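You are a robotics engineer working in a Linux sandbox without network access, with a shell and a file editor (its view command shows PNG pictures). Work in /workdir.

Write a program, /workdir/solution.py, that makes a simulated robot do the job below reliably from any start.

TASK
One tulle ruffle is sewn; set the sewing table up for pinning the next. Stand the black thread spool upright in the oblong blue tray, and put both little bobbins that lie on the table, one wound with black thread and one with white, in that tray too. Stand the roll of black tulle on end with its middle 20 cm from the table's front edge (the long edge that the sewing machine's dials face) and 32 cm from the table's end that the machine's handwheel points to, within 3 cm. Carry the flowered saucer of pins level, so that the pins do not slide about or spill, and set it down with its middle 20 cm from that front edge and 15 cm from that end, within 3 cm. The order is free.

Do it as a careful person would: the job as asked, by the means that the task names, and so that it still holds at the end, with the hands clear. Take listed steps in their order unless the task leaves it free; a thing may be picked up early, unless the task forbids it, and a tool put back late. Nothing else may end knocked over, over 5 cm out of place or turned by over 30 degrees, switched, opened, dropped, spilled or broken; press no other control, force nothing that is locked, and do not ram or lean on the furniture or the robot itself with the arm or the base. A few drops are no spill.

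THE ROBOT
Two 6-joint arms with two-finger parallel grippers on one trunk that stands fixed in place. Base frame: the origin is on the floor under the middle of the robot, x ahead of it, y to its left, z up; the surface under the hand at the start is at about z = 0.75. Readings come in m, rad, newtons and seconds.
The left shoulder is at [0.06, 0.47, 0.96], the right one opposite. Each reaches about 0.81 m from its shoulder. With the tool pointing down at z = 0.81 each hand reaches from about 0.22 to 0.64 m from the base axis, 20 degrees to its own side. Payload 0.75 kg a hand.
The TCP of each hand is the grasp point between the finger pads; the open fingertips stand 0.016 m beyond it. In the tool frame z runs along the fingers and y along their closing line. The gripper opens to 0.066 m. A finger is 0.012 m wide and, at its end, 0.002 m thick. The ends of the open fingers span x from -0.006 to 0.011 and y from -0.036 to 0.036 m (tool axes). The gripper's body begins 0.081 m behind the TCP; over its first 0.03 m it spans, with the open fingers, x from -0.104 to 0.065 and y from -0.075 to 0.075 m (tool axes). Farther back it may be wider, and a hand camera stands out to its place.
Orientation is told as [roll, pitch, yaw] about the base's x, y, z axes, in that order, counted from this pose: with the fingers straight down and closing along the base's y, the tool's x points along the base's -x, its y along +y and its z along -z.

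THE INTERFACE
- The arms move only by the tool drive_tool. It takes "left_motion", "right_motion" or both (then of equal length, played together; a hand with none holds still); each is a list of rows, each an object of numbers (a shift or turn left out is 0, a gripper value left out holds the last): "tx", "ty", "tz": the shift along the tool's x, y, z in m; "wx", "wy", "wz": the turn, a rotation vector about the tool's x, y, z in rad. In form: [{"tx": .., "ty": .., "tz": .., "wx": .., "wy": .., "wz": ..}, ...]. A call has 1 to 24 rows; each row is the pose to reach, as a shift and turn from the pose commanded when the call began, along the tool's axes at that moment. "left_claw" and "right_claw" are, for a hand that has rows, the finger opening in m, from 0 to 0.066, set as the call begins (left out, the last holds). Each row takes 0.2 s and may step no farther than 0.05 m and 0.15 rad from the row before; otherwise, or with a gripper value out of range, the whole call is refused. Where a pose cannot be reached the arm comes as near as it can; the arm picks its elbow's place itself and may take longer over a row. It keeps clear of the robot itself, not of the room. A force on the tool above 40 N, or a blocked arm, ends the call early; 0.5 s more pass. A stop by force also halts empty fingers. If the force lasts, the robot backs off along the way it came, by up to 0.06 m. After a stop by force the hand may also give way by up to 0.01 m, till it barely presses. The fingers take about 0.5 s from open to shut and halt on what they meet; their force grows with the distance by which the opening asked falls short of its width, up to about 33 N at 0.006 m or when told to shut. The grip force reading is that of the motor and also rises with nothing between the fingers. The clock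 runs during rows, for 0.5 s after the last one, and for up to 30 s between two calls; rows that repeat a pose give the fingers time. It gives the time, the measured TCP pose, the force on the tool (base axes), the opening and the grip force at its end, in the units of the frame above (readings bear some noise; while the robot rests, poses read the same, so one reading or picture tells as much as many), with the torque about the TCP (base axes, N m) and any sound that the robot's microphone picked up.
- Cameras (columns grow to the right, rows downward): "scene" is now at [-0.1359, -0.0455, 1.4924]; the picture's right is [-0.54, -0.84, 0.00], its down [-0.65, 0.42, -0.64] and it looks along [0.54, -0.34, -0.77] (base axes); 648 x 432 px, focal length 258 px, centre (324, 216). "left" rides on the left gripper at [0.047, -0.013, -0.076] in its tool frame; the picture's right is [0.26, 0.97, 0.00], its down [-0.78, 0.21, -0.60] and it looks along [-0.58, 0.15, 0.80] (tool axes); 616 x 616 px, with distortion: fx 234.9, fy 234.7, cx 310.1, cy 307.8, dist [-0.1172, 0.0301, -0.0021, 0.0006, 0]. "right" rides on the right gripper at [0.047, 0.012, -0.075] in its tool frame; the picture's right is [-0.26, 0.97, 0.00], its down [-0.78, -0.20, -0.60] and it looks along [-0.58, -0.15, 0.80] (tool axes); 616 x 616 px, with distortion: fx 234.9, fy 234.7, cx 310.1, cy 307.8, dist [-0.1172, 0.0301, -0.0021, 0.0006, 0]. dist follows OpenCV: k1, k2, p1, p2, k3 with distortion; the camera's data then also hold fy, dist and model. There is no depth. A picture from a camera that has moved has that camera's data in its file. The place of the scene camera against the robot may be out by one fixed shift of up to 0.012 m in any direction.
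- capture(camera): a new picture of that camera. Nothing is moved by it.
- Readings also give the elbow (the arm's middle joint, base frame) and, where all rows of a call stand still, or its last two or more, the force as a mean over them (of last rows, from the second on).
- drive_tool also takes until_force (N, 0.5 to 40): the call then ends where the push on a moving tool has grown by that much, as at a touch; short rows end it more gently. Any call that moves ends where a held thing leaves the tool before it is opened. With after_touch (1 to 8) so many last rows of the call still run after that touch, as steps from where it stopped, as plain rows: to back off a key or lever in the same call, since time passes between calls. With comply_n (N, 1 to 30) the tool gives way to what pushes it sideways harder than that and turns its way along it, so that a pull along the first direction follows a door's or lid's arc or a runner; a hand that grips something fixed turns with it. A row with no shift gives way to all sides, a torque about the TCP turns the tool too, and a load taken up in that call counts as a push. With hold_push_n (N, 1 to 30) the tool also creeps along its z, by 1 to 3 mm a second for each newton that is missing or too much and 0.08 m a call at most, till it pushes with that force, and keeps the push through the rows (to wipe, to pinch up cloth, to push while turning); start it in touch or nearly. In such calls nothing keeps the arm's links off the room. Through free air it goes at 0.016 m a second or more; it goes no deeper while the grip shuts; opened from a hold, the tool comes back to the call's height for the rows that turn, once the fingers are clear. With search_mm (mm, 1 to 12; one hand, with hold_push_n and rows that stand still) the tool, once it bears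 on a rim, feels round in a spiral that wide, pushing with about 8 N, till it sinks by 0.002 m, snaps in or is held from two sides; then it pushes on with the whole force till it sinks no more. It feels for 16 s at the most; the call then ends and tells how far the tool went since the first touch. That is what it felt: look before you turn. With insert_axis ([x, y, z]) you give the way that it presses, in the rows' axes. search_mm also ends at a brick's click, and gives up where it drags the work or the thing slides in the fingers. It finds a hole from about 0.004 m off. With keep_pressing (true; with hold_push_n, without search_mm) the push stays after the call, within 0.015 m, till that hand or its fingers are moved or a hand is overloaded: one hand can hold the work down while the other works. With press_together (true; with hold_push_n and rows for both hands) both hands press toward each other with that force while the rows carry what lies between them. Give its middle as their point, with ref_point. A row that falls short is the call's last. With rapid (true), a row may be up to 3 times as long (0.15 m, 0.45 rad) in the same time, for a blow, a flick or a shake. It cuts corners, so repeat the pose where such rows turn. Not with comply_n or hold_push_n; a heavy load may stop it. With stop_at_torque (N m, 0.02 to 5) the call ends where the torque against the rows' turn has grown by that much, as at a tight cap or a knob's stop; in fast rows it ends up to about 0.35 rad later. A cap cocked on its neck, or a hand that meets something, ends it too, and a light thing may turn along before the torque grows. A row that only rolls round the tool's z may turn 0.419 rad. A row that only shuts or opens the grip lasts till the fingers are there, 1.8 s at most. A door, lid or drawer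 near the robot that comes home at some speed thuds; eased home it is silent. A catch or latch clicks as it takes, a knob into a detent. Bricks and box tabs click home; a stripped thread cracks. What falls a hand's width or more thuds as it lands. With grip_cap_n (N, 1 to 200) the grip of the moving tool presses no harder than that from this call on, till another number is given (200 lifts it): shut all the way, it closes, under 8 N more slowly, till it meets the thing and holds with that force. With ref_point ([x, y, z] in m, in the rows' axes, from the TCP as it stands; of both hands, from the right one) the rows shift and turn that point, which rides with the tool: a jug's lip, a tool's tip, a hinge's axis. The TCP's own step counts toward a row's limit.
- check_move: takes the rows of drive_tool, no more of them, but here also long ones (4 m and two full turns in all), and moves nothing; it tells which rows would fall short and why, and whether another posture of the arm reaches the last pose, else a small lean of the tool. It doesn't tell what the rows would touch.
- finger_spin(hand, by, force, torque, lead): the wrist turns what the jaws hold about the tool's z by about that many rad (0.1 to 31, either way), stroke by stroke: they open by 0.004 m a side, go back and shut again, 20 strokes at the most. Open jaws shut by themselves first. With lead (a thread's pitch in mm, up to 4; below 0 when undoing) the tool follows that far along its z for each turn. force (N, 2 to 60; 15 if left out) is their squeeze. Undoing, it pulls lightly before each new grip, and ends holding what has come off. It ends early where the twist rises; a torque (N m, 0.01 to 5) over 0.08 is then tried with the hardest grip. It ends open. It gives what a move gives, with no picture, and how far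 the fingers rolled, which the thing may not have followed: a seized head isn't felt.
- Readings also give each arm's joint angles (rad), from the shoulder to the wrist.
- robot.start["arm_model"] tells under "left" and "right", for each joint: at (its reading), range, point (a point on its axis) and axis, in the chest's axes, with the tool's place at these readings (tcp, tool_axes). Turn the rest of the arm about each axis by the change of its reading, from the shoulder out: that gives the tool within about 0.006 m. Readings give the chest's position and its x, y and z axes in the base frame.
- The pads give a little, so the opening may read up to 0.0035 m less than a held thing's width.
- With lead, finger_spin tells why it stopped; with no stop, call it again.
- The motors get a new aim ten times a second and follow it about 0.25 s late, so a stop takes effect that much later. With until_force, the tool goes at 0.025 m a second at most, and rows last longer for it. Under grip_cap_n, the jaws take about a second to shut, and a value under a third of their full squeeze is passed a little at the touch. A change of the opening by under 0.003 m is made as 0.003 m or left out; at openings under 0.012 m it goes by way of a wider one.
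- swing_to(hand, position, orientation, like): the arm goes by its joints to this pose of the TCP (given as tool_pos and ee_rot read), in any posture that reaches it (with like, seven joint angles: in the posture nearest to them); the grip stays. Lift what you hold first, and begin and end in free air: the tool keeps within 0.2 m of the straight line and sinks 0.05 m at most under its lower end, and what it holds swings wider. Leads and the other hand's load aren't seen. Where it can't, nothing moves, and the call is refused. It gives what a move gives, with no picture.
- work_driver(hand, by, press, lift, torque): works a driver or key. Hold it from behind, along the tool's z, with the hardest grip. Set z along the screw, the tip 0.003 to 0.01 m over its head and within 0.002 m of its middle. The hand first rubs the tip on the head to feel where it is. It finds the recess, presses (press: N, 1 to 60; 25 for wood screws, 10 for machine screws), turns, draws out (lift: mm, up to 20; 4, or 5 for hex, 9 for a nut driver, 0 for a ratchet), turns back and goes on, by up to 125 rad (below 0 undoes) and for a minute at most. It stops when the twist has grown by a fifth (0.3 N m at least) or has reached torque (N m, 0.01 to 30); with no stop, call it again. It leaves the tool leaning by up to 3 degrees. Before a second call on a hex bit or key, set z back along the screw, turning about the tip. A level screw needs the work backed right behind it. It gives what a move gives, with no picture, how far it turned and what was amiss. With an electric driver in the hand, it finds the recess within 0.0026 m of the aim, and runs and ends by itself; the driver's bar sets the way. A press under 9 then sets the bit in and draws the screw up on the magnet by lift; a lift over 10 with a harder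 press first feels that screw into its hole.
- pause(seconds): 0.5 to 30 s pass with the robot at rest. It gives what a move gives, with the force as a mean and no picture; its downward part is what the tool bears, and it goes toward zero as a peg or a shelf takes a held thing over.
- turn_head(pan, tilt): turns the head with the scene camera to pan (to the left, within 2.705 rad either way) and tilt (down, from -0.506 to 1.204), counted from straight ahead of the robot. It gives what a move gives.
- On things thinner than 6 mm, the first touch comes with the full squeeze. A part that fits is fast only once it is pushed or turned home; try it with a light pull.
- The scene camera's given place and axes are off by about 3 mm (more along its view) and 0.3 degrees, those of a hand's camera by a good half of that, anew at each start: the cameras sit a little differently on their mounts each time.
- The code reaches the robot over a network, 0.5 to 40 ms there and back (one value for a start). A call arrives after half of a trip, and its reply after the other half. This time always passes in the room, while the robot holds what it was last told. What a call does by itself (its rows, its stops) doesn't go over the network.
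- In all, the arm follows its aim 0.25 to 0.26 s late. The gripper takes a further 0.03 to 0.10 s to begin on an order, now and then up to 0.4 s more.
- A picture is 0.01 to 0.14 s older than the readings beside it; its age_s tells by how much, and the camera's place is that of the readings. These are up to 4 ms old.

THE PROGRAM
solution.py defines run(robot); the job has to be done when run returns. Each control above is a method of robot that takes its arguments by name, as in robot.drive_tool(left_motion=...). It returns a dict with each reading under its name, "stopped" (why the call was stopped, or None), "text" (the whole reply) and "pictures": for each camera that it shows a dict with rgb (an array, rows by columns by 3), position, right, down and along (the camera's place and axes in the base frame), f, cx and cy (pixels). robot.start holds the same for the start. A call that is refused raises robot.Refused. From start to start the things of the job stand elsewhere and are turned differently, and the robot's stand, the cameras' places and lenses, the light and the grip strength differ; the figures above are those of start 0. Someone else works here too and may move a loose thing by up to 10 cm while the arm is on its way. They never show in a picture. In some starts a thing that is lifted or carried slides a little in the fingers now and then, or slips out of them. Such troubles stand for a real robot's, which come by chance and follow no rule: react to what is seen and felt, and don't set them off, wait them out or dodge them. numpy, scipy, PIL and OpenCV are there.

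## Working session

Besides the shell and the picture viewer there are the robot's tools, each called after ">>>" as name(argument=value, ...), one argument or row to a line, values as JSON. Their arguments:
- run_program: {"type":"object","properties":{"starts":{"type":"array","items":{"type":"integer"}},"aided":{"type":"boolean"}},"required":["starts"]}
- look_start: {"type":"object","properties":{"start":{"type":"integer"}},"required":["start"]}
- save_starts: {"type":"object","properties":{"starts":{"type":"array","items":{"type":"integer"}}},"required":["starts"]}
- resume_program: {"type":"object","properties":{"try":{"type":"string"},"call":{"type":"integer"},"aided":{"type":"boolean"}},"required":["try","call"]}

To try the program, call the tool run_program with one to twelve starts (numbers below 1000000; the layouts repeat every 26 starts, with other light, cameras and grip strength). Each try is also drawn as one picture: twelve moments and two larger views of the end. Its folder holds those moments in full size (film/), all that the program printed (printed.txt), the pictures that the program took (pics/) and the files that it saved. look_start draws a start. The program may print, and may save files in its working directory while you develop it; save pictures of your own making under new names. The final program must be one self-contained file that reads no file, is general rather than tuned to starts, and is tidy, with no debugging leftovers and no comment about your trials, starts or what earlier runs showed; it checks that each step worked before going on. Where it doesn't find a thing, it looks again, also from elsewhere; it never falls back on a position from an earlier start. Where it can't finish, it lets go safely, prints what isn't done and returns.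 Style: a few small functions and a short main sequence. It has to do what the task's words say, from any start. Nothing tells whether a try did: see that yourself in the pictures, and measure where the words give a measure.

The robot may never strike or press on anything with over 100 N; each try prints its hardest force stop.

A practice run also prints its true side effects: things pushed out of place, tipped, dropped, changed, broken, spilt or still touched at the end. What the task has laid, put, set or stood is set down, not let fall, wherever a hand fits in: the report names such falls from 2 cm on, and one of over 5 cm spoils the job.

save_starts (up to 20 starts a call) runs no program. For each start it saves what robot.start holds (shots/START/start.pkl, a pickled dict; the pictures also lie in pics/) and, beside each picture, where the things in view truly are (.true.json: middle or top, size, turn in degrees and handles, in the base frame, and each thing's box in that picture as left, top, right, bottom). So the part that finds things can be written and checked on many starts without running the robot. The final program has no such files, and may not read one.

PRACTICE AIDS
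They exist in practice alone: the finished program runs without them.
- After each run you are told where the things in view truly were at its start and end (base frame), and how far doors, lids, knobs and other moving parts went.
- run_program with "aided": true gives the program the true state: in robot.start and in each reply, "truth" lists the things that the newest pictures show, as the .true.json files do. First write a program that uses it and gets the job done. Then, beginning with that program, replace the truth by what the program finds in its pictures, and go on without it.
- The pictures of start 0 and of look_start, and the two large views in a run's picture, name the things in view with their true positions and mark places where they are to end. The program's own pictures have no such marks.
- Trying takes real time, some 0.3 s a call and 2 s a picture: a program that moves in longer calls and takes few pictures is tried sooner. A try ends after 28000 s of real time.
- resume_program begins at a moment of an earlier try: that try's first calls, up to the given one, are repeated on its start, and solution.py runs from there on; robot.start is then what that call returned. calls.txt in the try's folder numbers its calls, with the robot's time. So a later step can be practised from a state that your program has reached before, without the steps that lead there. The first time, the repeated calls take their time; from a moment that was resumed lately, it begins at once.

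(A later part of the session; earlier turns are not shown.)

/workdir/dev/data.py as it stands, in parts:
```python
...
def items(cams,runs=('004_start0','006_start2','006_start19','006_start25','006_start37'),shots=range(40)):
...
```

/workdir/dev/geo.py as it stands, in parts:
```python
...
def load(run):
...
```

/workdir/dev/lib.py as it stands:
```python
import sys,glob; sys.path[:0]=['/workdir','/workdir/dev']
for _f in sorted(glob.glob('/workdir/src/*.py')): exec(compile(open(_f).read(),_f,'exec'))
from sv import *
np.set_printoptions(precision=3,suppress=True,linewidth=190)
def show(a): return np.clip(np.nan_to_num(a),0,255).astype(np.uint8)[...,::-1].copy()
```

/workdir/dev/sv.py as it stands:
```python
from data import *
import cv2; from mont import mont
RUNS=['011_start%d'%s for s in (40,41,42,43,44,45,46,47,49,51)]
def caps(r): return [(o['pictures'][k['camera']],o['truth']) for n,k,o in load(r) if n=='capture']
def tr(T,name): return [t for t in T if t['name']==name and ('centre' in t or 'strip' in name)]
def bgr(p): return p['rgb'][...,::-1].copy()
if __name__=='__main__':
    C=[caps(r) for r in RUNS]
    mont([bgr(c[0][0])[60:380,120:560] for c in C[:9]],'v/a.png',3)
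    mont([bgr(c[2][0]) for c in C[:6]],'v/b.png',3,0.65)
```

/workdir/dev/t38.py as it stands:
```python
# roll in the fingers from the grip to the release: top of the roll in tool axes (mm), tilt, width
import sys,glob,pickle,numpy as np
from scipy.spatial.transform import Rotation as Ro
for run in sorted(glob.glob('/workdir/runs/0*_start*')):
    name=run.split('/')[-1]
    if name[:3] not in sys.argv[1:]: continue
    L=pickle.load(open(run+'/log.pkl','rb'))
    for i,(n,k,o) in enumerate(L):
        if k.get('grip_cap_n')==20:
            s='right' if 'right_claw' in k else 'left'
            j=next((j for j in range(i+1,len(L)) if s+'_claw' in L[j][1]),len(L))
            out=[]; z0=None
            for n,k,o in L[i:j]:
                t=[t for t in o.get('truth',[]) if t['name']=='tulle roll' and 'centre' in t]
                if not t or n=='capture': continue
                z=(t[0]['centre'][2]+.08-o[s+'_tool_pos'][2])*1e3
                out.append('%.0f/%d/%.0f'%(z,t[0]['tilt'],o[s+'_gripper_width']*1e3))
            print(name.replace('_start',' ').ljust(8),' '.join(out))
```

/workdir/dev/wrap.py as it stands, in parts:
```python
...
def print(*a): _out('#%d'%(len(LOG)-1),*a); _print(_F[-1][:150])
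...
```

>>> run_program(
  starts=[155,145,103,157,158,160,161,162,164,166,167,168],
  aided=true,
)

```text
start 155: the program ran to its end; ended at 1047 s after 516 calls; force stops 0; side effects: none; picture: runs/034_start155/film.png
truly, at the start (base frame, m): thread spool middle [0.226, 0.082, 0.777], turned -45.0 degrees; bobbin tray top [0.34, 0.04, 0.752], turned -22.0 degrees; wound bobbin middle [0.23, -0.153, 0.756], turned -154.0 degrees; tulle roll middle [0.49, -0.326, 0.83], turned 131.0 degrees; sewing table front strip top [0.26, 0.298, 0.75], turned -90.0 degrees; flowered saucer middle [0.671, -0.364, 0.764], turned 126.0 degrees; bobbin tray middle [0.34, 0.04, 0.758], turned -22.0 degrees; gathered tulle ruffle middle [0.543, -0.03, 0.78], its own corners [[0.497, -0.118, 0.751], [0.504, 0.058, 0.786], [0.504, 0.068, 0.812], [0.496, -0.09, 0.816]], 44% lying open; thread spool middle [0.31, 0.248, 0.777], turned -90.0 degrees; reverse lever middle [0.776, 0.061, 0.976], slid to -0.0 (shut 0.0, open 0.012); speed slider middle [0.78, 0.005, 0.959], slid to 0.022 (shut 0.022, open 0.044); start stop button middle [0.782, 0.133, 0.973], slid to -0.0 (shut 0.0, open 0.002); stitch length dial middle [0.773, -0.131, 0.971], turned to 60.0 degrees (shut 0.0, open 180.0); starch spray trigger middle [0.852, -0.411, 0.94], turned to -0.0 degrees (shut 0.0, open 22.0)
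truly, at the end (base frame, m): thread spool middle [0.329, 0.043, 0.781], turned -9.0 degrees; bobbin tray top [0.34, 0.04, 0.752], turned -22.0 degrees; wound bobbin middle [0.329, 0.012, 0.76], turned -167.0 degrees; wound bobbin middle [0.348, 0.064, 0.76], turned 48.0 degrees; tulle roll middle [0.316, -0.201, 0.83], turned 142.0 degrees; sewing table front strip top [0.26, 0.298, 0.75], turned -90.0 degrees; flowered saucer middle [0.314, -0.365, 0.764], turned 157.0 degrees; sewing pin middle [0.29, -0.367, 0.757], turned -77.0 degrees; sewing pin middle [0.306, -0.368, 0.757], turned 120.0 degrees; sewing pin middle [0.3, -0.365, 0.757], turned 126.0 degrees; sewing pin middle [0.304, -0.352, 0.757], turned -72.0 degrees; sewing pin middle [0.312, -0.353, 0.757], turned 114.0 degrees; sewing pin middle [0.313, -0.35, 0.757], turned 114.0 degrees; thread spool middle [0.31, 0.248, 0.777], turned -90.0 degrees
truly, parts that move: reverse lever slides from 0 (shut) to 12 (open) mm: -0 at the start, -0 to -0 on the way, -0 at the end; speed slider slides from 22 (shut) to 44 (open) mm: 22 at the start, 22 to 22 on the way, 22 at the end; start stop button slides from 0 (shut) to 2 (open) mm: -0 at the start, -0 to -0 on the way, -0 at the end; stitch length dial turns from 0 (shut) to 180 (open) degrees: 60 at the start, 60 to 60 on the way, 60 at the end; starch spray trigger turns from 0 (shut) to 22 (open) degrees: -0 at the start, -0 to -0 on the way, -0 at the end; accessory drawer slides from 0 (shut) to 48 (open) mm: 0 at the start, 0 to 0 on the way, 0 at the end; stitch pattern dial turns from 0 (shut) to 180 (open) degrees: 0 at the start, 0 to 0 on the way, 0 at the end; bobbin cover slides from 0 (shut) to 34 (open) mm: 0 at the start, 0 to 0 on the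 way, 0 at the end
#30 Setback: the bobbin is not where it was
#73 Setback: the bobbin is not where it was
#82 Setback: the bobbin is not where it was
#262 Setback: no bobbin was found that a hand gets at
#309 Setback: no bobbin was found that a hand gets at
#365 Setback: no bobbin was found that a hand gets at
#412 Setback: no bobbin was found that a hand gets at
#459 Setback: no bobbin was found that a hand gets at
#506 Setback: no bobbin was found that a hand gets at

start 145: the program ran to its end; ended at 354 s after 190 calls; force stops 0; side effects: none; picture: runs/034_start145/film.png
truly, at the start (base frame, m): thread spool middle [0.287, 0.18, 0.777], turned 163.0 degrees; bobbin tray top [0.27, 0.076, 0.752], turned -105.0 degrees; wound bobbin middle [0.385, -0.128, 0.756], turned -153.0 degrees; wound bobbin middle [0.308, -0.147, 0.756], turned -101.0 degrees; tulle roll middle [0.531, -0.277, 0.83], turned 138.0 degrees; sewing table front strip top [0.31, 0.348, 0.75], turned -90.0 degrees; flowered saucer middle [0.731, -0.345, 0.764], turned 13.0 degrees; bobbin tray middle [0.27, 0.076, 0.758], turned -105.0 degrees; gathered tulle ruffle middle [0.593, 0.02, 0.78], its own corners [[0.547, -0.068, 0.751], [0.554, 0.108, 0.786], [0.554, 0.118, 0.812], [0.546, -0.04, 0.816]], 44% lying open; thread spool middle [0.36, 0.298, 0.777], turned -90.0 degrees
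truly, at the end (base frame, m): thread spool middle [0.265, 0.06, 0.781], turned 130.0 degrees; bobbin tray top [0.274, 0.068, 0.752], turned -105.0 degrees; wound bobbin middle [0.253, 0.086, 0.76], turned -122.0 degrees; wound bobbin middle [0.296, 0.071, 0.76], turned -88.0 degrees; tulle roll middle [0.372, -0.151, 0.83], turned 151.0 degrees; sewing table front strip top [0.31, 0.348, 0.75], turned -90.0 degrees; flowered saucer middle [0.378, -0.313, 0.764], turned 41.0 degrees; thread spool middle [0.36, 0.298, 0.777], turned -90.0 degrees; sewing pin middle [0.377, -0.296, 0.757], turned -180.0 degrees; sewing pin middle [0.387, -0.29, 0.757], turned 167.0 degrees; sewing machine plug middle [0.5, -0.465, 0.668], turned 0.0 degrees
truly, parts that move: stitch pattern dial turns from 0 (shut) to 180 (open) degrees: 0 at the start, 0 to 0 on the way, 0 at the end; stitch length dial turns from 0 (shut) to 180 (open) degrees: 60 at the start, 60 to 60 on the way, 60 at the end; starch spray trigger turns from 0 (shut) to 22 (open) degrees: -0 at the start, -0 to -0 on the way, -0 at the end; handwheel turns from 0 (shut) to 360 (open) degrees: -0 at the start, -0 to -0 on the way, -0 at the end; power switch turns from -14 (shut) to 14 (open) degrees: 14 at the start, 14 to 14 on the way, 14 at the end; winder shaft turns from 0 (shut) to 360 (open) degrees: -0 at the start, -0 to -0 on the way, -0 at the end; starch spray trigger turns from 0 (shut) to 22 (open) degrees: -0 at the start, -0 to -0 on the way, -0 at the end; starch spray trigger turns from 0 (shut) to 22 (open) degrees: -0 at the start, -0 to -0 on the way, -0 at the end
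#60 Setback: the bobbin is not where it was

start 103: the program ran to its end; ended at 381 s after 210 calls; force stops 0; side effects: none; picture: runs/034_start103/film.png
truly, at the start (base frame, m): thread spool middle [0.226, 0.082, 0.777], turned -45.0 degrees; bobbin tray top [0.34, 0.04, 0.752], turned -22.0 degrees; wound bobbin middle [0.23, -0.153, 0.756], turned -154.0 degrees; tulle roll middle [0.49, -0.326, 0.83], turned 131.0 degrees; sewing table front strip top [0.26, 0.298, 0.75], turned -90.0 degrees; flowered saucer middle [0.671, -0.364, 0.764], turned 126.0 degrees; bobbin tray middle [0.34, 0.04, 0.758], turned -22.0 degrees; gathered tulle ruffle middle [0.543, -0.03, 0.78], its own corners [[0.497, -0.118, 0.751], [0.504, 0.058, 0.786], [0.504, 0.068, 0.812], [0.496, -0.09, 0.816]], 44% lying open; thread spool middle [0.31, 0.248, 0.777], turned -90.0 degrees; speed slider middle [0.78, 0.005, 0.959], slid to 0.022 (shut 0.022, open 0.044); reverse lever middle [0.776, 0.061, 0.976], slid to -0.0 (shut 0.0, open 0.012); stitch length dial middle [0.773, -0.131, 0.971], turned to 60.0 degrees (shut 0.0, open 180.0); stitch pattern dial middle [0.772, -0.134, 0.873], turned to 0.0 degrees (shut 0.0, open 180.0)
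truly, at the end (base frame, m): thread spool middle [0.317, 0.016, 0.781], turned 2.0 degrees; bobbin tray top [0.338, 0.042, 0.752], turned -22.0 degrees; wound bobbin middle [0.341, 0.021, 0.76], turned 171.0 degrees; wound bobbin middle [0.347, 0.064, 0.76], turned 50.0 degrees; tulle roll middle [0.318, -0.201, 0.83], turned 130.0 degrees; sewing table front strip top [0.26, 0.298, 0.75], turned -90.0 degrees; flowered saucer middle [0.317, -0.366, 0.764], turned 156.0 degrees; sewing pin middle [0.294, -0.365, 0.757], turned -80.0 degrees; sewing pin middle [0.304, -0.362, 0.757], turned 122.0 degrees; sewing pin middle [0.317, -0.349, 0.757], turned 109.0 degrees; sewing pin middle [0.319, -0.345, 0.758], turned 109.0 degrees; sewing machine plug middle [0.45, -0.515, 0.668], turned 0.0 degrees; thread spool middle [0.31, 0.248, 0.777], turned -90.0 degrees
truly, parts that move: speed slider slides from 22 (shut) to 44 (open) mm: 22 at the start, 22 to 22 on the way, 22 at the end; reverse lever slides from 0 (shut) to 12 (open) mm: -0 at the start, -0 to -0 on the way, -0 at the end; stitch length dial turns from 0 (shut) to 180 (open) degrees: 60 at the start, 60 to 60 on the way, 60 at the end; stitch pattern dial turns from 0 (shut) to 180 (open) degrees: 0 at the start, 0 to 0 on the way, 0 at the end; accessory drawer slides from 0 (shut) to 48 (open) mm: 0 at the start, 0 to 0 on the way, 0 at the end; start stop button slides from 0 (shut) to 2 (open) mm: -0 at the start, -0 to -0 on the way, -0 at the end; bobbin cover slides from 0 (shut) to 34 (open) mm: 0 at the start, 0 to 0 on the way, 0 at the end; handwheel turns from 0 (shut) to 360 (open) degrees: -0 at the start, -0 to -0 on the way, -0 at the end
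#58 Setback: the bobbin is not where it was
#67 Setback: the bobbin is not where it was

start 157: the program ran to its end; ended at 304 s after 182 calls; force stops 0; side effects: none; picture: runs/034_start157/film.png
truly, at the start (base frame, m): thread spool middle [0.461, 0.172, 0.777], turned -129.0 degrees; bobbin tray top [0.286, 0.046, 0.752], turned 17.0 degrees; wound bobbin middle [0.406, 0.116, 0.756], turned 43.0 degrees; wound bobbin middle [0.425, 0.04, 0.756], turned -63.0 degrees; tulle roll middle [0.585, -0.299, 0.83], turned -172.0 degrees; sewing table front strip top [0.36, 0.348, 0.75], turned -90.0 degrees; flowered saucer middle [0.75, -0.312, 0.764], turned -27.0 degrees; bobbin tray middle [0.286, 0.046, 0.758], turned 17.0 degrees; thread spool middle [0.41, 0.298, 0.777], turned -90.0 degrees; gathered tulle ruffle middle [0.643, 0.021, 0.78], its own corners [[0.597, -0.067, 0.751], [0.604, 0.108, 0.786], [0.604, 0.118, 0.812], [0.596, -0.04, 0.816]], 44% lying open
truly, at the end (base frame, m): thread spool middle [0.282, 0.032, 0.781], turned -141.0 degrees; bobbin tray top [0.286, 0.041, 0.752], turned 16.0 degrees; wound bobbin middle [0.278, 0.07, 0.76], turned -57.0 degrees; wound bobbin middle [0.298, 0.006, 0.76], turned -98.0 degrees; tulle roll middle [0.418, -0.153, 0.83], turned -165.0 degrees; sewing table front strip top [0.36, 0.348, 0.75], turned -90.0 degrees; flowered saucer middle [0.427, -0.32, 0.764], turned 7.0 degrees; thread spool middle [0.41, 0.298, 0.777], turned -90.0 degrees
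truly, parts that move: accessory drawer slides from 0 (shut) to 48 (open) mm: 0 at the start, 0 to 0 on the way, 0 at the end; reverse lever slides from 0 (shut) to 12 (open) mm: -0 at the start, -0 to -0 on the way, -0 at the end; start stop button slides from 0 (shut) to 2 (open) mm: -0 at the start, -0 to -0 on the way, -0 at the end; starch spray trigger turns from 0 (shut) to 22 (open) degrees: -0 at the start, -0 to -0 on the way, -0 at the end; stitch length dial turns from 0 (shut) to 180 (open) degrees: 60 at the start, 60 to 60 on the way, 60 at the end; power switch turns from -14 (shut) to 14 (open) degrees: 14 at the start, 14 to 14 on the way, 14 at the end; stitch pattern dial turns from 0 (shut) to 180 (open) degrees: 0 at the start, 0 to 0 on the way, 0 at the end; handwheel turns from 0 (shut) to 360 (open) degrees: -0 at the start, -0 to -0 on the way, -0 at the end

start 158: the program ran to its end; ended at 396 s after 230 calls; force stops 0; side effects: tulle roll black tipped; picture: runs/034_start158/film.png
truly, at the start (base frame, m): thread spool middle [0.304, 0.094, 0.777], turned 143.0 degrees; bobbin tray top [0.327, 0.0, 0.752], turned 88.0 degrees; wound bobbin middle [0.245, -0.02, 0.756], turned -165.0 degrees; wound bobbin middle [0.33, -0.108, 0.756], turned -171.0 degrees; tulle roll middle [0.562, -0.309, 0.83], turned -97.0 degrees; sewing table front strip top [0.26, 0.298, 0.75], turned -90.0 degrees; flowered saucer middle [0.731, -0.278, 0.764], turned -90.0 degrees; bobbin tray middle [0.327, 0.0, 0.758], turned 88.0 degrees; gathered tulle ruffle middle [0.543, -0.03, 0.78], its own corners [[0.497, -0.118, 0.751], [0.504, 0.058, 0.786], [0.504, 0.068, 0.812], [0.496, -0.09, 0.816]], 44% lying open; thread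 spool middle [0.31, 0.248, 0.777], turned -90.0 degrees; reverse lever middle [0.776, 0.061, 0.976], slid to -0.0 (shut 0.0, open 0.012); speed slider middle [0.78, 0.005, 0.959], slid to 0.022 (shut 0.022, open 0.044); starch spray trigger middle [0.852, -0.411, 0.94], turned to -0.0 degrees (shut 0.0, open 22.0); stitch length dial middle [0.773, -0.131, 0.971], turned to 60.0 degrees (shut 0.0, open 180.0); start stop button middle [0.782, 0.133, 0.973], slid to -0.0 (shut 0.0, open 0.002); oil bottle cap middle [0.851, -0.369, 0.883], turned -148.0 degrees
truly, at the end (base frame, m): thread spool middle [0.322, 0.026, 0.781], turned 113.0 degrees; bobbin tray top [0.325, 0.007, 0.752], turned 88.0 degrees; wound bobbin middle [0.354, 0.007, 0.76], turned 167.0 degrees; wound bobbin middle [0.294, 0.005, 0.76], turned 114.0 degrees; tulle roll middle [0.378, -0.092, 0.792], turned -33.0 degrees; sewing table front strip top [0.26, 0.298, 0.75], turned -90.0 degrees; flowered saucer middle [0.322, -0.373, 0.764], turned -60.0 degrees; sewing pin middle [0.317, -0.352, 0.757], turned -7.0 degrees; sewing pin middle [0.327, -0.349, 0.757], turned 166.0 degrees; thread spool middle [0.31, 0.248, 0.777], turned -90.0 degrees; sewing machine plug middle [0.45, -0.515, 0.668], turned 0.0 degrees
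truly, parts that move: reverse lever slides from 0 (shut) to 12 (open) mm: -0 at the start, -0 to -0 on the way, -0 at the end; speed slider slides from 22 (shut) to 44 (open) mm: 22 at the start, 22 to 22 on the way, 22 at the end; starch spray trigger turns from 0 (shut) to 22 (open) degrees: -0 at the start, -0 to -0 on the way, -0 at the end; stitch length dial turns from 0 (shut) to 180 (open) degrees: 60 at the start, 60 to 60 on the way, 60 at the end; start stop button slides from 0 (shut) to 2 (open) mm: -0 at the start, -0 to -0 on the way, -0 at the end; stitch pattern dial turns from 0 (shut) to 180 (open) degrees: 0 at the start, 0 to 0 on the way, 0 at the end; accessory drawer slides from 0 (shut) to 48 (open) mm: 0 at the start, 0 to 0 on the way, 0 at the end; starch spray trigger turns from 0 (shut) to 22 (open) degrees: -0 at the start, -0 to -0 on the way, -0 at the end
#188 Setback: the roll was not found
#194 Setback: no hand gets the roll to its place
#200 Setback: no hand gets the roll to its place
#206 Setback: the roll was not found
#212 Setback: no hand gets the roll to its place
#220 Setback: the roll is not where it was
#228 Setback: the roll is not where it was
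#230 Not done: roll to its place

start 160: the program ran to its end; ended at 330 s after 186 calls; force stops 0; side effects: none; picture: runs/034_start160/film.png
truly, at the start (base frame, m): thread spool middle [0.313, 0.188, 0.777], turned 22.0 degrees; bobbin tray top [0.284, 0.045, 0.752], turned -10.0 degrees; wound bobbin middle [0.419, -0.204, 0.756], turned 2.0 degrees; wound bobbin middle [0.369, 0.03, 0.756], turned 177.0 degrees; tulle roll middle [0.609, -0.298, 0.83], turned -76.0 degrees; sewing table front strip top [0.31, 0.298, 0.75], turned -90.0 degrees; flowered saucer middle [0.752, -0.289, 0.764], turned -92.0 degrees; bobbin tray middle [0.284, 0.045, 0.758], turned -10.0 degrees; thread spool middle [0.36, 0.248, 0.777], turned -90.0 degrees; gathered tulle ruffle middle [0.593, -0.029, 0.78], its own corners [[0.547, -0.117, 0.751], [0.554, 0.058, 0.786], [0.554, 0.068, 0.812], [0.546, -0.09, 0.816]], 44% lying open
truly, at the end (base frame, m): thread spool middle [0.296, 0.045, 0.781], turned 19.0 degrees; bobbin tray top [0.284, 0.045, 0.752], turned -10.0 degrees; wound bobbin middle [0.289, 0.078, 0.76], turned 54.0 degrees; wound bobbin middle [0.281, 0.013, 0.76], turned 117.0 degrees; tulle roll middle [0.367, -0.202, 0.83], turned -63.0 degrees; sewing table front strip top [0.31, 0.298, 0.75], turned -90.0 degrees; flowered saucer middle [0.367, -0.369, 0.764], turned -64.0 degrees; thread spool middle [0.36, 0.248, 0.777], turned -90.0 degrees
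truly, parts that move: stitch pattern dial turns from 0 (shut) to 180 (open) degrees: 0 at the start, 0 to 0 on the way, 0 at the end; stitch length dial turns from 0 (shut) to 180 (open) degrees: 60 at the start, 60 to 60 on the way, 60 at the end; starch spray trigger turns from 0 (shut) to 22 (open) degrees: -0 at the start, -0 to -0 on the way, -0 at the end; handwheel turns from 0 (shut) to 360 (open) degrees: -0 at the start, -0 to -0 on the way, -0 at the end; starch spray trigger turns from 0 (shut) to 22 (open) degrees: -0 at the start, -0 to -0 on the way, -0 at the end; starch spray trigger turns from 0 (shut) to 22 (open) degrees: -0 at the start, -0 to -0 on the way, -0 at the end; power switch turns from -14 (shut) to 14 (open) degrees: 14 at the start, 14 to 14 on the way, 14 at the end

start 161: the program ran to its end; ended at 310 s after 181 calls; force stops 0; side effects: none; picture: runs/034_start161/film.png
truly, at the start (base frame, m): thread spool middle [0.435, 0.217, 0.777], turned -161.0 degrees; bobbin tray top [0.322, 0.211, 0.752], turned 7.0 degrees; wound bobbin middle [0.26, 0.057, 0.756], turned -80.0 degrees; wound bobbin middle [0.277, 0.014, 0.756], turned 127.0 degrees; tulle roll middle [0.54, -0.24, 0.83], turned -90.0 degrees; sewing table front strip top [0.31, 0.398, 0.75], turned -90.0 degrees; flowered saucer middle [0.7, -0.288, 0.764], turned -34.0 degrees; bobbin tray middle [0.322, 0.211, 0.758], turned 7.0 degrees; gathered tulle ruffle middle [0.593, 0.07, 0.78], its own corners [[0.547, -0.018, 0.751], [0.554, 0.158, 0.786], [0.554, 0.168, 0.812], [0.546, 0.01, 0.816]], 44% lying open; thread spool middle [0.36, 0.348, 0.777], turned -90.0 degrees
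truly, at the end (base frame, m): thread spool middle [0.337, 0.209, 0.781], turned -172.0 degrees; bobbin tray top [0.327, 0.211, 0.752], turned 7.0 degrees; wound bobbin middle [0.321, 0.239, 0.76], turned 177.0 degrees; wound bobbin middle [0.332, 0.178, 0.76], turned 30.0 degrees; tulle roll middle [0.379, -0.098, 0.83], turned -70.0 degrees; sewing table front strip top [0.31, 0.398, 0.75], turned -90.0 degrees; flowered saucer middle [0.378, -0.269, 0.764], turned -5.0 degrees; thread spool middle [0.36, 0.348, 0.777], turned -90.0 degrees; sewing pin middle [0.364, -0.279, 0.757], turned -78.0 degrees; sewing pin middle [0.372, -0.279, 0.757], turned -84.0 degrees; sewing pin middle [0.384, -0.283, 0.757], turned -47.0 degrees; sewing pin middle [0.385, -0.279, 0.757], turned -47.0 degrees; sewing pin middle [0.368, -0.273, 0.757], turned 98.0 degrees; sewing pin middle [0.392, -0.278, 0.757], turned 127.0 degrees; sewing pin middle [0.358, -0.261, 0.757], turned 48.0 degrees; sewing pin middle [0.378, -0.266, 0.757], turned 131.0 degrees
truly, parts that move: accessory drawer slides from 0 (shut) to 48 (open) mm: 0 at the start, 0 to 0 on the way, 0 at the end; bobbin cover slides from 0 (shut) to 34 (open) mm: 0 at the start, 0 to 0 on the way, 0 at the end; stitch length dial turns from 0 (shut) to 180 (open) degrees: 60 at the start, 60 to 60 on the way, 60 at the end; starch spray trigger turns from 0 (shut) to 22 (open) degrees: -0 at the start, -0 to -0 on the way, -0 at the end; power switch turns from -14 (shut) to 14 (open) degrees: 14 at the start, 14 to 14 on the way, 14 at the end; stitch pattern dial turns from 0 (shut) to 180 (open) degrees: 0 at the start, 0 to 0 on the way, 0 at the end; handwheel turns from 0 (shut) to 360 (open) degrees: -0 at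 the start, -0 to -0 on the way, -0 at the end; starch spray trigger turns from 0 (shut) to 22 (open) degrees: -0 at the start, -0 to -0 on the way, -0 at the end
#27 Setback: the bobbin is not where it was

start 162: the program ran to its end; ended at 305 s after 172 calls; force stops 0; side effects: none; picture: runs/034_start162/film.png
truly, at the start (base frame, m): thread spool middle [0.478, 0.181, 0.777], turned -2.0 degrees; bobbin tray top [0.432, -0.001, 0.752], turned -21.0 degrees; wound bobbin middle [0.414, -0.216, 0.756], turned -104.0 degrees; wound bobbin middle [0.247, -0.093, 0.756], turned -46.0 degrees; tulle roll middle [0.571, -0.396, 0.83], turned -102.0 degrees; sewing table front strip top [0.36, 0.248, 0.75], turned -90.0 degrees; flowered saucer middle [0.748, -0.348, 0.764], turned -104.0 degrees; bobbin tray middle [0.432, -0.001, 0.758], turned -21.0 degrees; thread spool middle [0.41, 0.198, 0.777], turned -90.0 degrees; gathered tulle ruffle middle [0.643, -0.079, 0.78], its own corners [[0.597, -0.167, 0.751], [0.604, 0.008, 0.786], [0.604, 0.018, 0.812], [0.596, -0.14, 0.816]], 44% lying open
truly, at the end (base frame, m): thread spool middle [0.425, 0.005, 0.781], turned -41.0 degrees; bobbin tray top [0.43, 0.0, 0.752], turned -20.0 degrees; wound bobbin middle [0.446, 0.029, 0.76], turned -88.0 degrees; wound bobbin middle [0.421, -0.028, 0.76], turned -93.0 degrees; tulle roll middle [0.425, -0.251, 0.83], turned -88.0 degrees; sewing table front strip top [0.36, 0.248, 0.75], turned -90.0 degrees; flowered saucer middle [0.429, -0.419, 0.764], turned -74.0 degrees
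truly, parts that move: accessory drawer slides from 0 (shut) to 48 (open) mm: 0 at the start, 0 to 0 on the way, 0 at the end; start stop button slides from 0 (shut) to 2 (open) mm: -0 at the start, -0 to -0 on the way, -0 at the end; stitch length dial turns from 0 (shut) to 180 (open) degrees: 60 at the start, 60 to 60 on the way, 60 at the end; starch spray trigger turns from 0 (shut) to 22 (open) degrees: -0 at the start, -0 to -0 on the way, -0 at the end; stitch pattern dial turns from 0 (shut) to 180 (open) degrees: 0 at the start, 0 to 0 on the way, 0 at the end; bobbin winder slides from 0 (shut) to 8 (open) mm: 0 at the start, 0 to 0 on the way, 0 at the end; handwheel turns from 0 (shut) to 360 (open) degrees: -0 at the start, -0 to -0 on the way, -0 at the end; power switch turns from -14 (shut) to 14 (open) degrees: 14 at the start, 14 to 14 on the way, 14 at the end

start 164: the program ran to its end; ended at 327 s after 183 calls; force stops 0; side effects: none; picture: runs/034_start164/film.png
truly, at the start (base frame, m): thread spool middle [0.325, 0.146, 0.777], turned -12.0 degrees; bobbin tray top [0.371, 0.033, 0.752], turned -4.0 degrees; wound bobbin middle [0.444, -0.085, 0.756], turned -156.0 degrees; wound bobbin middle [0.262, 0.094, 0.756], turned -177.0 degrees; tulle roll middle [0.535, -0.3, 0.83], turned 132.0 degrees; sewing table front strip top [0.31, 0.348, 0.75], turned -90.0 degrees; flowered saucer middle [0.716, -0.271, 0.764], turned -67.0 degrees; bobbin tray middle [0.371, 0.033, 0.758], turned -4.0 degrees; thread spool middle [0.36, 0.298, 0.777], turned -90.0 degrees; gathered tulle ruffle middle [0.593, 0.021, 0.78], its own corners [[0.547, -0.067, 0.751], [0.554, 0.108, 0.786], [0.554, 0.118, 0.812], [0.546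, -0.04, 0.816]], 44% lying open
truly, at the end (base frame, m): thread spool middle [0.38, 0.032, 0.781], turned -44.0 degrees; bobbin tray top [0.369, 0.031, 0.752], turned -4.0 degrees; wound bobbin middle [0.366, 0.004, 0.76], turned -119.0 degrees; wound bobbin middle [0.371, 0.061, 0.76], turned 105.0 degrees; tulle roll middle [0.378, -0.154, 0.83], turned 153.0 degrees; sewing table front strip top [0.31, 0.348, 0.75], turned -90.0 degrees; flowered saucer middle [0.381, -0.322, 0.764], turned -39.0 degrees; thread spool middle [0.36, 0.298, 0.777], turned -90.0 degrees; sewing machine plug middle [0.5, -0.465, 0.668], turned 0.0 degrees
truly, parts that move: stitch pattern dial turns from 0 (shut) to 180 (open) degrees: 0 at the start, 0 to 0 on the way, 0 at the end; stitch length dial turns from 0 (shut) to 180 (open) degrees: 60 at the start, 60 to 60 on the way, 60 at the end; power switch turns from -14 (shut) to 14 (open) degrees: 14 at the start, 14 to 14 on the way, 14 at the end; reverse lever slides from 0 (shut) to 12 (open) mm: -0 at the start, -0 to -0 on the way, -0 at the end; accessory drawer slides from 0 (shut) to 48 (open) mm: 0 at the start, 0 to 0 on the way, 0 at the end; starch spray trigger turns from 0 (shut) to 22 (open) degrees: -0 at the start, -0 to -0 on the way, -0 at the end; handwheel turns from 0 (shut) to 360 (open) degrees: -0 at the start, -0 to -0 on the way, -0 at the end; starch spray trigger turns from 0 (shut) to 22 (open) degrees: -0 at the start, -0 to -0 on the way, -0 at the end

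start 166: the program ran to its end; ended at 408 s after 214 calls; force stops 0; side effects: none; picture: runs/034_start166/film.png
truly, at the start (base frame, m): thread spool middle [0.345, 0.177, 0.777], turned 57.0 degrees; bobbin tray top [0.254, 0.097, 0.752], turned 155.0 degrees; wound bobbin middle [0.259, -0.069, 0.756], turned -139.0 degrees; wound bobbin middle [0.385, -0.115, 0.756], turned -100.0 degrees; tulle roll middle [0.544, -0.27, 0.83], turned -107.0 degrees; sewing table front strip top [0.31, 0.348, 0.75], turned -90.0 degrees; flowered saucer middle [0.713, -0.314, 0.764], turned 43.0 degrees; bobbin tray middle [0.254, 0.097, 0.758], turned 155.0 degrees; gathered tulle ruffle middle [0.593, 0.021, 0.78], its own corners [[0.547, -0.067, 0.751], [0.554, 0.108, 0.786], [0.554, 0.118, 0.812], [0.546, -0.04, 0.816]], 44% lying open; thread spool middle [0.36, 0.298, 0.777], turned -90.0 degrees
truly, at the end (base frame, m): thread spool middle [0.24, 0.095, 0.781], turned 60.0 degrees; bobbin tray top [0.25, 0.096, 0.752], turned 155.0 degrees; wound bobbin middle [0.261, 0.12, 0.76], turned 91.0 degrees; wound bobbin middle [0.247, 0.067, 0.76], turned -53.0 degrees; tulle roll middle [0.358, -0.143, 0.83], turned -80.0 degrees; sewing table front strip top [0.31, 0.348, 0.75], turned -90.0 degrees; flowered saucer middle [0.366, -0.315, 0.764], turned 73.0 degrees; thread spool middle [0.36, 0.298, 0.777], turned -90.0 degrees; sewing pin middle [0.362, -0.29, 0.757], turned -161.0 degrees; sewing machine plug middle [0.5, -0.465, 0.668], turned 0.0 degrees
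truly, parts that move: stitch pattern dial turns from 0 (shut) to 180 (open) degrees: 0 at the start, 0 to 0 on the way, 0 at the end; stitch length dial turns from 0 (shut) to 180 (open) degrees: 60 at the start, 60 to 60 on the way, 60 at the end; handwheel turns from 0 (shut) to 360 (open) degrees: -0 at the start, -0 to -0 on the way, -0 at the end; power switch turns from -14 (shut) to 14 (open) degrees: 14 at the start, 14 to 14 on the way, 14 at the end; starch spray trigger turns from 0 (shut) to 22 (open) degrees: -0 at the start, -0 to -0 on the way, -0 at the end; starch spray trigger turns from 0 (shut) to 22 (open) degrees: -0 at the start, -0 to -0 on the way, -0 at the end; starch spray trigger turns from 0 (shut) to 22 (open) degrees: -0 at the start, -0 to -0 on the way, -0 at the end
#27 Setback: the bobbin is not where it was

start 167: the program ran to its end; ended at 300 s after 181 calls; force stops 0; side effects: none; picture: runs/034_start167/film.png
truly, at the start (base frame, m): thread spool middle [0.299, 0.188, 0.777], turned -94.0 degrees; bobbin tray top [0.384, 0.165, 0.752], turned -95.0 degrees; wound bobbin middle [0.337, -0.061, 0.756], turned 90.0 degrees; wound bobbin middle [0.252, 0.099, 0.756], turned -132.0 degrees; tulle roll middle [0.526, -0.225, 0.83], turned 91.0 degrees; sewing table front strip top [0.31, 0.398, 0.75], turned -90.0 degrees; flowered saucer middle [0.714, -0.304, 0.764], turned 67.0 degrees; bobbin tray middle [0.384, 0.165, 0.758], turned -95.0 degrees; gathered tulle ruffle middle [0.593, 0.07, 0.78], its own corners [[0.547, -0.018, 0.751], [0.554, 0.158, 0.786], [0.554, 0.168, 0.812], [0.546, 0.01, 0.816]], 44% lying open; thread spool middle [0.36, 0.348, 0.777], turned -90.0 degrees
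truly, at the end (base frame, m): thread spool middle [0.394, 0.171, 0.781], turned -122.0 degrees; bobbin tray top [0.384, 0.165, 0.752], turned -95.0 degrees; wound bobbin middle [0.361, 0.167, 0.76], turned 137.0 degrees; wound bobbin middle [0.418, 0.163, 0.76], turned -121.0 degrees; tulle roll middle [0.376, -0.099, 0.83], turned 120.0 degrees; sewing table front strip top [0.31, 0.398, 0.75], turned -90.0 degrees; flowered saucer middle [0.369, -0.278, 0.764], turned 96.0 degrees; thread spool middle [0.36, 0.348, 0.777], turned -90.0 degrees; sewing pin middle [0.355, -0.298, 0.757], turned -38.0 degrees; sewing pin middle [0.365, -0.3, 0.757], turned 150.0 degrees; sewing pin middle [0.375, -0.288, 0.757], turned -161.0 degrees; sewing pin middle [0.381, -0.29, 0.757], turned 24.0 degrees; sewing pin middle [0.366, -0.278, 0.757], turned -128.0 degrees; sewing pin middle [0.354, -0.27, 0.757], turned -123.0 degrees; sewing pin middle [0.38, -0.282, 0.757], turned 17.0 degrees; sewing pin middle [0.363, -0.272, 0.757], turned 60.0 degrees
truly, parts that move: accessory drawer slides from 0 (shut) to 48 (open) mm: 0 at the start, 0 to 0 on the way, 0 at the end; reverse lever slides from 0 (shut) to 12 (open) mm: -0 at the start, -0 to -0 on the way, -0 at the end; speed slider slides from 22 (shut) to 44 (open) mm: 22 at the start, 22 to 22 on the way, 22 at the end; start stop button slides from 0 (shut) to 2 (open) mm: -0 at the start, -0 to -0 on the way, -0 at the end; bobbin cover slides from 0 (shut) to 34 (open) mm: 0 at the start, 0 to 0 on the way, 0 at the end; stitch pattern dial turns from 0 (shut) to 180 (open) degrees: 0 at the start, 0 to 0 on the way, 0 at the end; stitch length dial turns from 0 (shut) to 180 (open) degrees: 60 at the start,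 60 to 60 on the way, 60 at the end; starch spray trigger turns from 0 (shut) to 22 (open) degrees: -0 at the start, -0 to -0 on the way, -0 at the end

start 168: the program ran to its end; ended at 315 s after 174 calls; force stops 0; side effects: none; picture: runs/034_start168/film.png
truly, at the start (base frame, m): thread spool middle [0.423, 0.261, 0.777], turned 139.0 degrees; bobbin tray top [0.267, 0.086, 0.752], turned -12.0 degrees; wound bobbin middle [0.433, -0.044, 0.756], turned -72.0 degrees; wound bobbin middle [0.373, 0.006, 0.756], turned 143.0 degrees; tulle roll middle [0.529, -0.253, 0.83], turned -47.0 degrees; sewing table front strip top [0.31, 0.348, 0.75], turned -90.0 degrees; flowered saucer middle [0.717, -0.309, 0.764], turned -50.0 degrees; bobbin tray middle [0.267, 0.086, 0.758], turned -12.0 degrees; thread spool middle [0.36, 0.298, 0.777], turned -90.0 degrees; gathered tulle ruffle middle [0.593, 0.021, 0.78], its own corners [[0.547, -0.067, 0.751], [0.554, 0.108, 0.786], [0.554, 0.118, 0.812], [0.546, -0.04, 0.816]], 44% lying open
truly, at the end (base frame, m): thread spool middle [0.251, 0.08, 0.781], turned 103.0 degrees; bobbin tray top [0.263, 0.088, 0.752], turned -11.0 degrees; wound bobbin middle [0.264, 0.057, 0.76], turned -49.0 degrees; wound bobbin middle [0.27, 0.111, 0.76], turned 60.0 degrees; tulle roll middle [0.362, -0.149, 0.83], turned -22.0 degrees; sewing table front strip top [0.31, 0.348, 0.75], turned -90.0 degrees; flowered saucer middle [0.361, -0.323, 0.764], turned -22.0 degrees; sewing pin middle [0.372, -0.335, 0.757], turned 110.0 degrees; thread spool middle [0.36, 0.298, 0.777], turned -90.0 degrees; sewing pin middle [0.35, -0.3, 0.757], turned -156.0 degrees; sewing pin middle [0.375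, -0.313, 0.757], turned 119.0 degrees; sewing machine plug middle [0.5, -0.465, 0.668], turned 0.0 degrees
truly, parts that move: stitch pattern dial turns from 0 (shut) to 180 (open) degrees: 0 at the start, 0 to 0 on the way, 0 at the end; stitch length dial turns from 0 (shut) to 180 (open) degrees: 60 at the start, 60 to 60 on the way, 60 at the end; speed slider slides from 22 (shut) to 44 (open) mm: 22 at the start, 22 to 22 on the way, 22 at the end; accessory drawer slides from 0 (shut) to 48 (open) mm: 0 at the start, 0 to 0 on the way, 0 at the end; start stop button slides from 0 (shut) to 2 (open) mm: -0 at the start, -0 to -0 on the way, -0 at the end; reverse lever slides from 0 (shut) to 12 (open) mm: -0 at the start, -0 to -0 on the way, -0 at the end; starch spray trigger turns from 0 (shut) to 22 (open) degrees: -0 at the start, -0 to -0 on the way, -0 at the end; handwheel turns from 0 (shut) to 360 (open) degrees: -0 at the start, -0 to -0 on the way, -0 at the end
```

```bash
cd /workdir; python3 dev/t38.py 034; grep -v "follow_saucer\|watch_saucer\|find_saucer\|look " runs/034_start158/trace.txt | cut -c1-200 | sed -n '/survey roll/,$p' | tail -32; python3 - <<'E'
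import sys; sys.path[:0]=['/workdir','/workdir/dev']
from lib import *
L=load('034_start158'); last=None
for i,(n,k,o) in enumerate(L):
    t=[(t['centre'],t['tilt']) for t in o.get('truth',[]) if t['name']=='tulle roll' and 'centre' in t]
    if t!=last and i>100: print(i,n,{a:b for a,b in k.items() if 'motion' not in a},o.get('right_tool_pos'),o.get('right_gripper_width'),t)
    last=t
E
```

```text
034 103  10/1/26 10/2/26 10/1/26 11/1/26 11/2/26 10/2/26 11/2/26
034 145  16/1/27 16/1/27 17/1/27 17/1/27 17/1/27 18/2/27 17/1/27 18/2/26
034 155  11/1/26 12/1/26 11/1/26 12/1/26 12/1/26 11/1/26 12/2/25
034 157  11/3/25 11/3/25 10/3/25 11/3/25 10/2/25 10/2/25 10/2/25 11/2/25
034 158  8/0/24 9/0/24 9/0/24 9/0/24 9/0/24 9/0/24 9/0/24 9/0/24
034 160  9/1/26 9/1/26 9/1/26 9/1/26 9/1/26 9/0/26 9/0/26
034 161  14/1/25 15/1/25 16/2/25 16/2/25 16/2/25 17/2/25 17/2/25 17/2/25
034 162  12/2/24 11/3/24 11/2/24 12/2/24 12/2/24 12/2/24 12/2/24
034 164  16/1/25 16/1/25 16/1/25 16/1/25 16/1/25 15/1/25 15/1/25 15/1/25
034 166  13/2/24 12/2/24 12/2/24 13/2/24 13/2/24 13/2/24 13/2/24
034 167  9/1/26 9/0/26 8/1/26 8/1/26 8/1/26 8/1/26 8/1/26 8/1/26
034 168  12/1/26 12/1/26 14/2/26 13/1/26 13/1/26 13/1/26 13/1/26 13/1/26
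#121-120 follow_core [ 326 -197  930]e[-1  1 -1] 0.61
#121-120 measure_load w0.0245 top[  2  32 -11] e[-1  1 -1]
#121-125 lower off[ 0 -1  0]
#128-127 follow_core [ 322 -201  910]e[-2  3  0] 0.61
#130-129 follow_core [ 322 -201  910]e[-2  3  0] 0.67
#131-132 survey roll [ 326 -212  910]e[ 2 -8  0] saucer [ 737 -287  778]e[ 6 -9  0] tray [314  -1 750]
#133-133 survey roll [ 326 -212  910]e[ 2 -8  0] saucer [ 737 -287  778]e[ 6 -9  0] tray [314  -1 750]
#134-133 saucer_headings [45. 75.]
#142-141 saucer_headings [45. 75.]
#177-177 survey roll [ 326 -212  910]e[ 2 -8  0] saucer [ 326 -384  778]e[  4 -11   0] tray [314  -1 750]
#182-188 survey roll None saucer [ 324 -384  778]e[  2 -11   0] tray [324   7 750]
#188 Setback: the roll was not found
#189-194 survey roll [ 896 -258  910]e[ 518 -166   38]T90 saucer [ 324 -384  778]e[  2 -11   0] tray [324   7 750]
#194 Setback: no hand gets the roll to its place
#195-200 survey roll [764 100 910]e[386 192  38]T90 saucer [ 324 -384  778]e[  2 -11   0] tray [324   7 750]
#200 Setback: no hand gets the roll to its place
#201-206 survey roll None saucer [ 324 -384  778]e[  2 -11   0] tray [324   7 750]
#206 Setback: the roll was not found
#207-212 survey roll [762 100 910]e[384 192  38]T90 saucer [ 324 -384  778]e[  2 -11   0] tray [324   7 750]
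#212 Setback: no hand gets the roll to its place
#213-214 survey roll [ 466 -126  910]e[ 88 -34  38]T90 saucer [ 325 -384  778]e[  3 -11   0] tray [324   7 750]
#215-214 plan_transfer roll right h-8 l8 c1.1 tot1.4 end[ 328 -212  910]
#218-217 find_roll None
#221-220 find_roll None
#220 Setback: the roll is not where it was
#221-222 survey roll [ 466 -126  910]e[ 88 -34  38]T90 saucer [ 325 -384  778]e[  3 -11   0] tray [324   7 750]
#223-222 plan_transfer roll right h28 l8 c1.5 tot1.7 end[ 328 -212  910]
#226-225 find_roll None
#229-228 find_roll None
#228 Setback: the roll is not where it was
#229-230 survey roll [ 466 -126  910]e[ 88 -34  38]T90 saucer [ 325 -384  778]e[  3 -11   0] tray [324   7 750]
#230 Not done: roll to its place
102 capture {'camera': 'left'} [0.2511, -0.5605, 1.0238] 0.0655 []
104 capture {'camera': 'left'} [0.2512, -0.5605, 1.0237] 0.0655 [([0.562, -0.309, 0.83], 0)]
118 drive_tool {} [0.5524, -0.3379, 0.9192] 0.0245 [([0.559, -0.31, 0.848], 0)]
119 drive_tool {} [0.3281, -0.2281, 0.9217] 0.0245 [([0.327, -0.198, 0.851], 0)]
121 drive_tool {} [0.3245, -0.2311, 0.907] 0.0245 [([0.323, -0.202, 0.836], 0)]
122 drive_tool {} [0.3256, -0.2325, 0.9031] 0.0245 [([0.324, -0.204, 0.832], 0)]
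123 drive_tool {} [0.3255, -0.2327, 0.9014] 0.0245 [([0.324, -0.204, 0.83], 0)]
178 drive_tool {} [0.2339, -0.2705, 0.9553] 0.0223 [([0.288, -0.145, 0.831], 3)]
179 drive_tool {} [0.316, 0.003, 0.892] 0.0223 [([0.313, -0.07, 0.822], 65)]
180 drive_tool {'right_claw': 0.066} [0.316, 0.0032, 0.892] 0.0659 [([0.378, -0.093, 0.793], 90)]
181 capture {'camera': 'right'} [0.316, 0.0032, 0.892] 0.0659 [([0.377, -0.093, 0.792], 90)]
182 drive_tool {} [0.1855, -0.2666, 0.9556] 0.0659 [([0.378, -0.092, 0.792], 90)]
```

```bash
cd /workdir && sed -n 28,100p runs/034_start155/trace.txt | cut -c1-200
```

```text
#67-66 plan_transfer bobbin left h39 l-8 c1.9 tot5.6 end[338  66 766]
#70 look l tcp[235  -4 834] tray [333  45 750]e[-7  5  0] | sK[221  81 815]e[-5 -1 11] | in b[ -2 -33  21]
#73 look l tcp[265  -3 864] tray [331  39 750]e[-9 -1  0] | b[196  -9 781]e[-7 -4 19] sK[220  79 818]e[-6 -3 14] | in b[ -1 -30  23]
#73 Setback: the bobbin is not where it was
#75 look l tcp[350  33 880] tray [329  39 750]e[-11  -1   0] |  | in b[  0 -28  27]
#76-75 plan_transfer bobbin left h-2 l-24 c16.0 tot22.6 end[341  63 766]
#76-75 plan_transfer bobbin right h2 l-24 c14.9 tot17.5 end[260 -40 762]
#76-75 plan_transfer bobbin left h39 l-8 c1.9 tot5.8 end[339  67 766]
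#79 look l tcp[233 -10 832] tray [335  43 750]e[-5  3  0] | sK[223  80 816]e[-3 -2 12] | in b[ -3 -33  21]
#82 look l tcp[264 -11 864] tray [333  38 750]e[-7 -2  0] | b[197  -9 782]e[-6 -4 20] sK[222  78 819]e[-4 -4 15] | in b[ -1 -30  24]
#82 Setback: the bobbin is not where it was
#84 look l tcp[352  32 879] tray [329  39 750]e[-11  -1   0] |  | in b[  0 -29  27]
#85-84 plan_transfer bobbin left h-182 l16 c15.6 tot19.4 end[339  67 766]
#85-84 plan_transfer bobbin right h1 l-16 c13.9 tot15.4 end[260 -40 762]
#85-84 plan_transfer bobbin left h39 l-8 c1.9 tot5.8 end[339  67 766]
#89 look l tcp[214 -10 836] tray None | b[201  -4 776]e[-2  1 14] sK[224  84 813]e[-2  2  9] | in 
#91 look l tcp[205  -5 794] tray None | b[204  -3 761]e[ 1  2 -1] | in 
#93 look l tcp[207  -3 791] tray None | b[204  -3 762]e[1 2 0] | in 
#95 look l tcp[204  -3 772] tray None | b[205  -2 761]e[ 2  3 -1] | in 
#85-96 pick_up w0.0191 top[5 0 7] tcp[202  -3 770] sag11
#98-97 put_stance h-106 c4.0 pos[338  64 774]
#102 look l tcp[339  64 800] tray [342  43 750]e[2 3 0] |  | in b[ -1 -28  16]
#103-102 measure_load w0.0191 top[5 0 7] e[ 3  5 -2]T4
#104-109 lower off[ 1 -2 -3]
#111-110 measure_load w0.0187 top[5 0 7] e[ 4  6 -3]T1
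#116 look l tcp[359  36 880] tray [325  37 750]e[-15  -3   0] |  | in b[ 1 27 12] b[  2 -27  16]
#117-116 plan_transfer spool left h-7 l-8 c0.3 tot5.0 end[314  41 809]
#119 look l tcp[241  81 878] tray [321  38 750]e[-19  -2   0] | sK[217  81 806]e[-9 -1  1] | in b[ 5 31  6]
#121 look l tcp[229  79 833] tray [319  40 750]e[-21   0   0] | sK[220  83 802]e[-6  1 -2] | in b[ 9 34  5]
#123 look l tcp[226  81 790] tray [326  41 750]e[-14   1   0] | sK[225  84 804]e[-1  2  0] | in b[ 1 35  7]
#125 look l tcp[229  84 789] tray [328  42 750]e[-12   2   0] | sK[225  84 805]e[-1  2  0] | in b[-1 34  9]
#117-126 pick_up w0.0260 top[  6   0 -16] tcp[229  86 788] sag8
#128-127 put_stance h26 c2.5 pos[325  50 792]
#131 look l tcp[325  50 816] tray [336  40 750]e[-4  0  0] |  | in b[  1 -29  18]
#132-131 measure_load w0.0260 top[  7   0 -16] e[-1  1  0]T2
#133-136 lower off[ 1 -2  0]
#138-137 measure_load w0.0258 top[  7  -1 -16] e[0 2 1]
#143 look l tcp[354  32 882] tray [326  38 750]e[-14  -2   0] |  | in b[  1 -28  19] s[-7  3 60]
#145 look l tcp[370  52 879] tray [329  36 750]e[-11  -4   0] | sY[298 242 802]e[-12  -6  -2] | in b[-1 26 17] b[  0 -28  20] s[-9  3 61]
#146-149 survey roll [ 490 -320  910]e[0 6 0] saucer [ 676 -358  778]e[5 6 0] tray [329  36 750]
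#150-149 plan_transfer roll right h19 l0 c0.0 tot0.0 end[ 320 -196  910]
#153-152 find_roll [ 492 -324  909]e[ 2  2 -1] 0.97
#155-154 find_roll [ 492 -326  910]e[2 0 0] 0.78
#150-156 pick_up w0.0258 top[  3  30 -13] tcp[ 505 -353  897] sag1
#158-157 put_stance h34 c0.0 pos[ 341 -225  897]
#160-159 follow_core [ 326 -201  930]e[ 3 -1  0]T1 0.64
#160-159 measure_load w0.0256 top[  0  27 -13] e[ 3 -1  0]T1
#160-163 lower off[ 1 -1  0]
#166-165 follow_core [ 319 -201  910]e[3 0 0] 0.61
#168-167 follow_core [ 319 -201  909]e[ 3  0 -1] 0.69
#169-170 survey roll [ 318 -196  910]e[2 5 0] saucer [ 675 -358  778]e[4 6 0] tray [329  36 750]
#171-171 survey roll [ 318 -196  910]e[2 5 0] saucer [ 675 -359  778]e[4 5 0] tray [329  36 750]
#172-171 saucer_headings [45. 75.]
#176-175 follow_saucer [ 676 -372  783]e[ 5 -8  5] n[-0.  -2.4] 0.94
#176-175 follow_saucer [ 672 -373  796]e[ 1 -9 18] n[-4.7 -9.1] 0.59
#176-175 find_saucer [ 676 -372  783]e[ 5 -8  5] n[-0.  -2.4] 0.94
#178-177 follow_saucer [ 677 -374  777]e[  6 -10  -1] n[ 0.  -2.3] 0.82
#180-179 follow_saucer [ 676 -373  777]e[ 5 -9 -1] n[ 0.1 -2.5] 0.71
#180-179 saucer_headings [45. 75.]
#184-183 follow_saucer [ 667 -382  794]e[  1 -20   4]T1 n[ 2.  -2.4] 0.61
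#183-183 watch_saucer w0.0021 c[ 5 38 43] roll -0.9 pitch 31.6 z783 true[(0.776, 1)]
#186-185 follow_saucer [ 676 -374  798]e[  0 -20   4]T2 n[ 0.3 -2.2] 0.62
#185-185 watch_saucer w0.0021 c[ 5 38 43] roll -0.7 pitch 31.0 z786 true[(0.78, 2)]
#188-187 follow_saucer [ 560 -375  795]e[  4 -19   4]T2 n[ 0.5 -2.8] 0.58
#187-187 watch_saucer w0.0021 c[ 5 38 44] roll -1.1 pitch 31.2 z783 true[(0.777, 2)]
#190-189 follow_saucer [ 442 -379  796]e[  7 -18   2]T3 n[-0.8 -2.5] 0.60
#189-189 watch_saucer w0.0021 c[ 5 38 45] roll -0.7 pitch 31.5 z784 true[(0.78, 3)]
#192-191 follow_saucer [ 323 -374  795]e[ 10 -10  -1]T3 n[-0.5 -3.4] 0.67
#191-191 watch_saucer w0.0021 c[ 6 39 51] roll -0.6 pitch 32.3 z786 true[(0.782, 3)]
#194-193 follow_saucer [ 322 -376  788]e[ 11 -10   0]T2 n[1.1 0.6] 0.68
#193-193 watch_saucer w0.0021 c[ 6 38 50] roll -0.8 pitch 32.6 z783 true[(0.774, 2)]
#196-195 follow_saucer [ 323 -374  787]e[10 -9  0]T2 n[0.6 0.9] 0.71
#195-195 watch_saucer w0.0021 c[ 6 38 50] roll -0.7 pitch 32.6 z782 true[(0.773, 2)]
```

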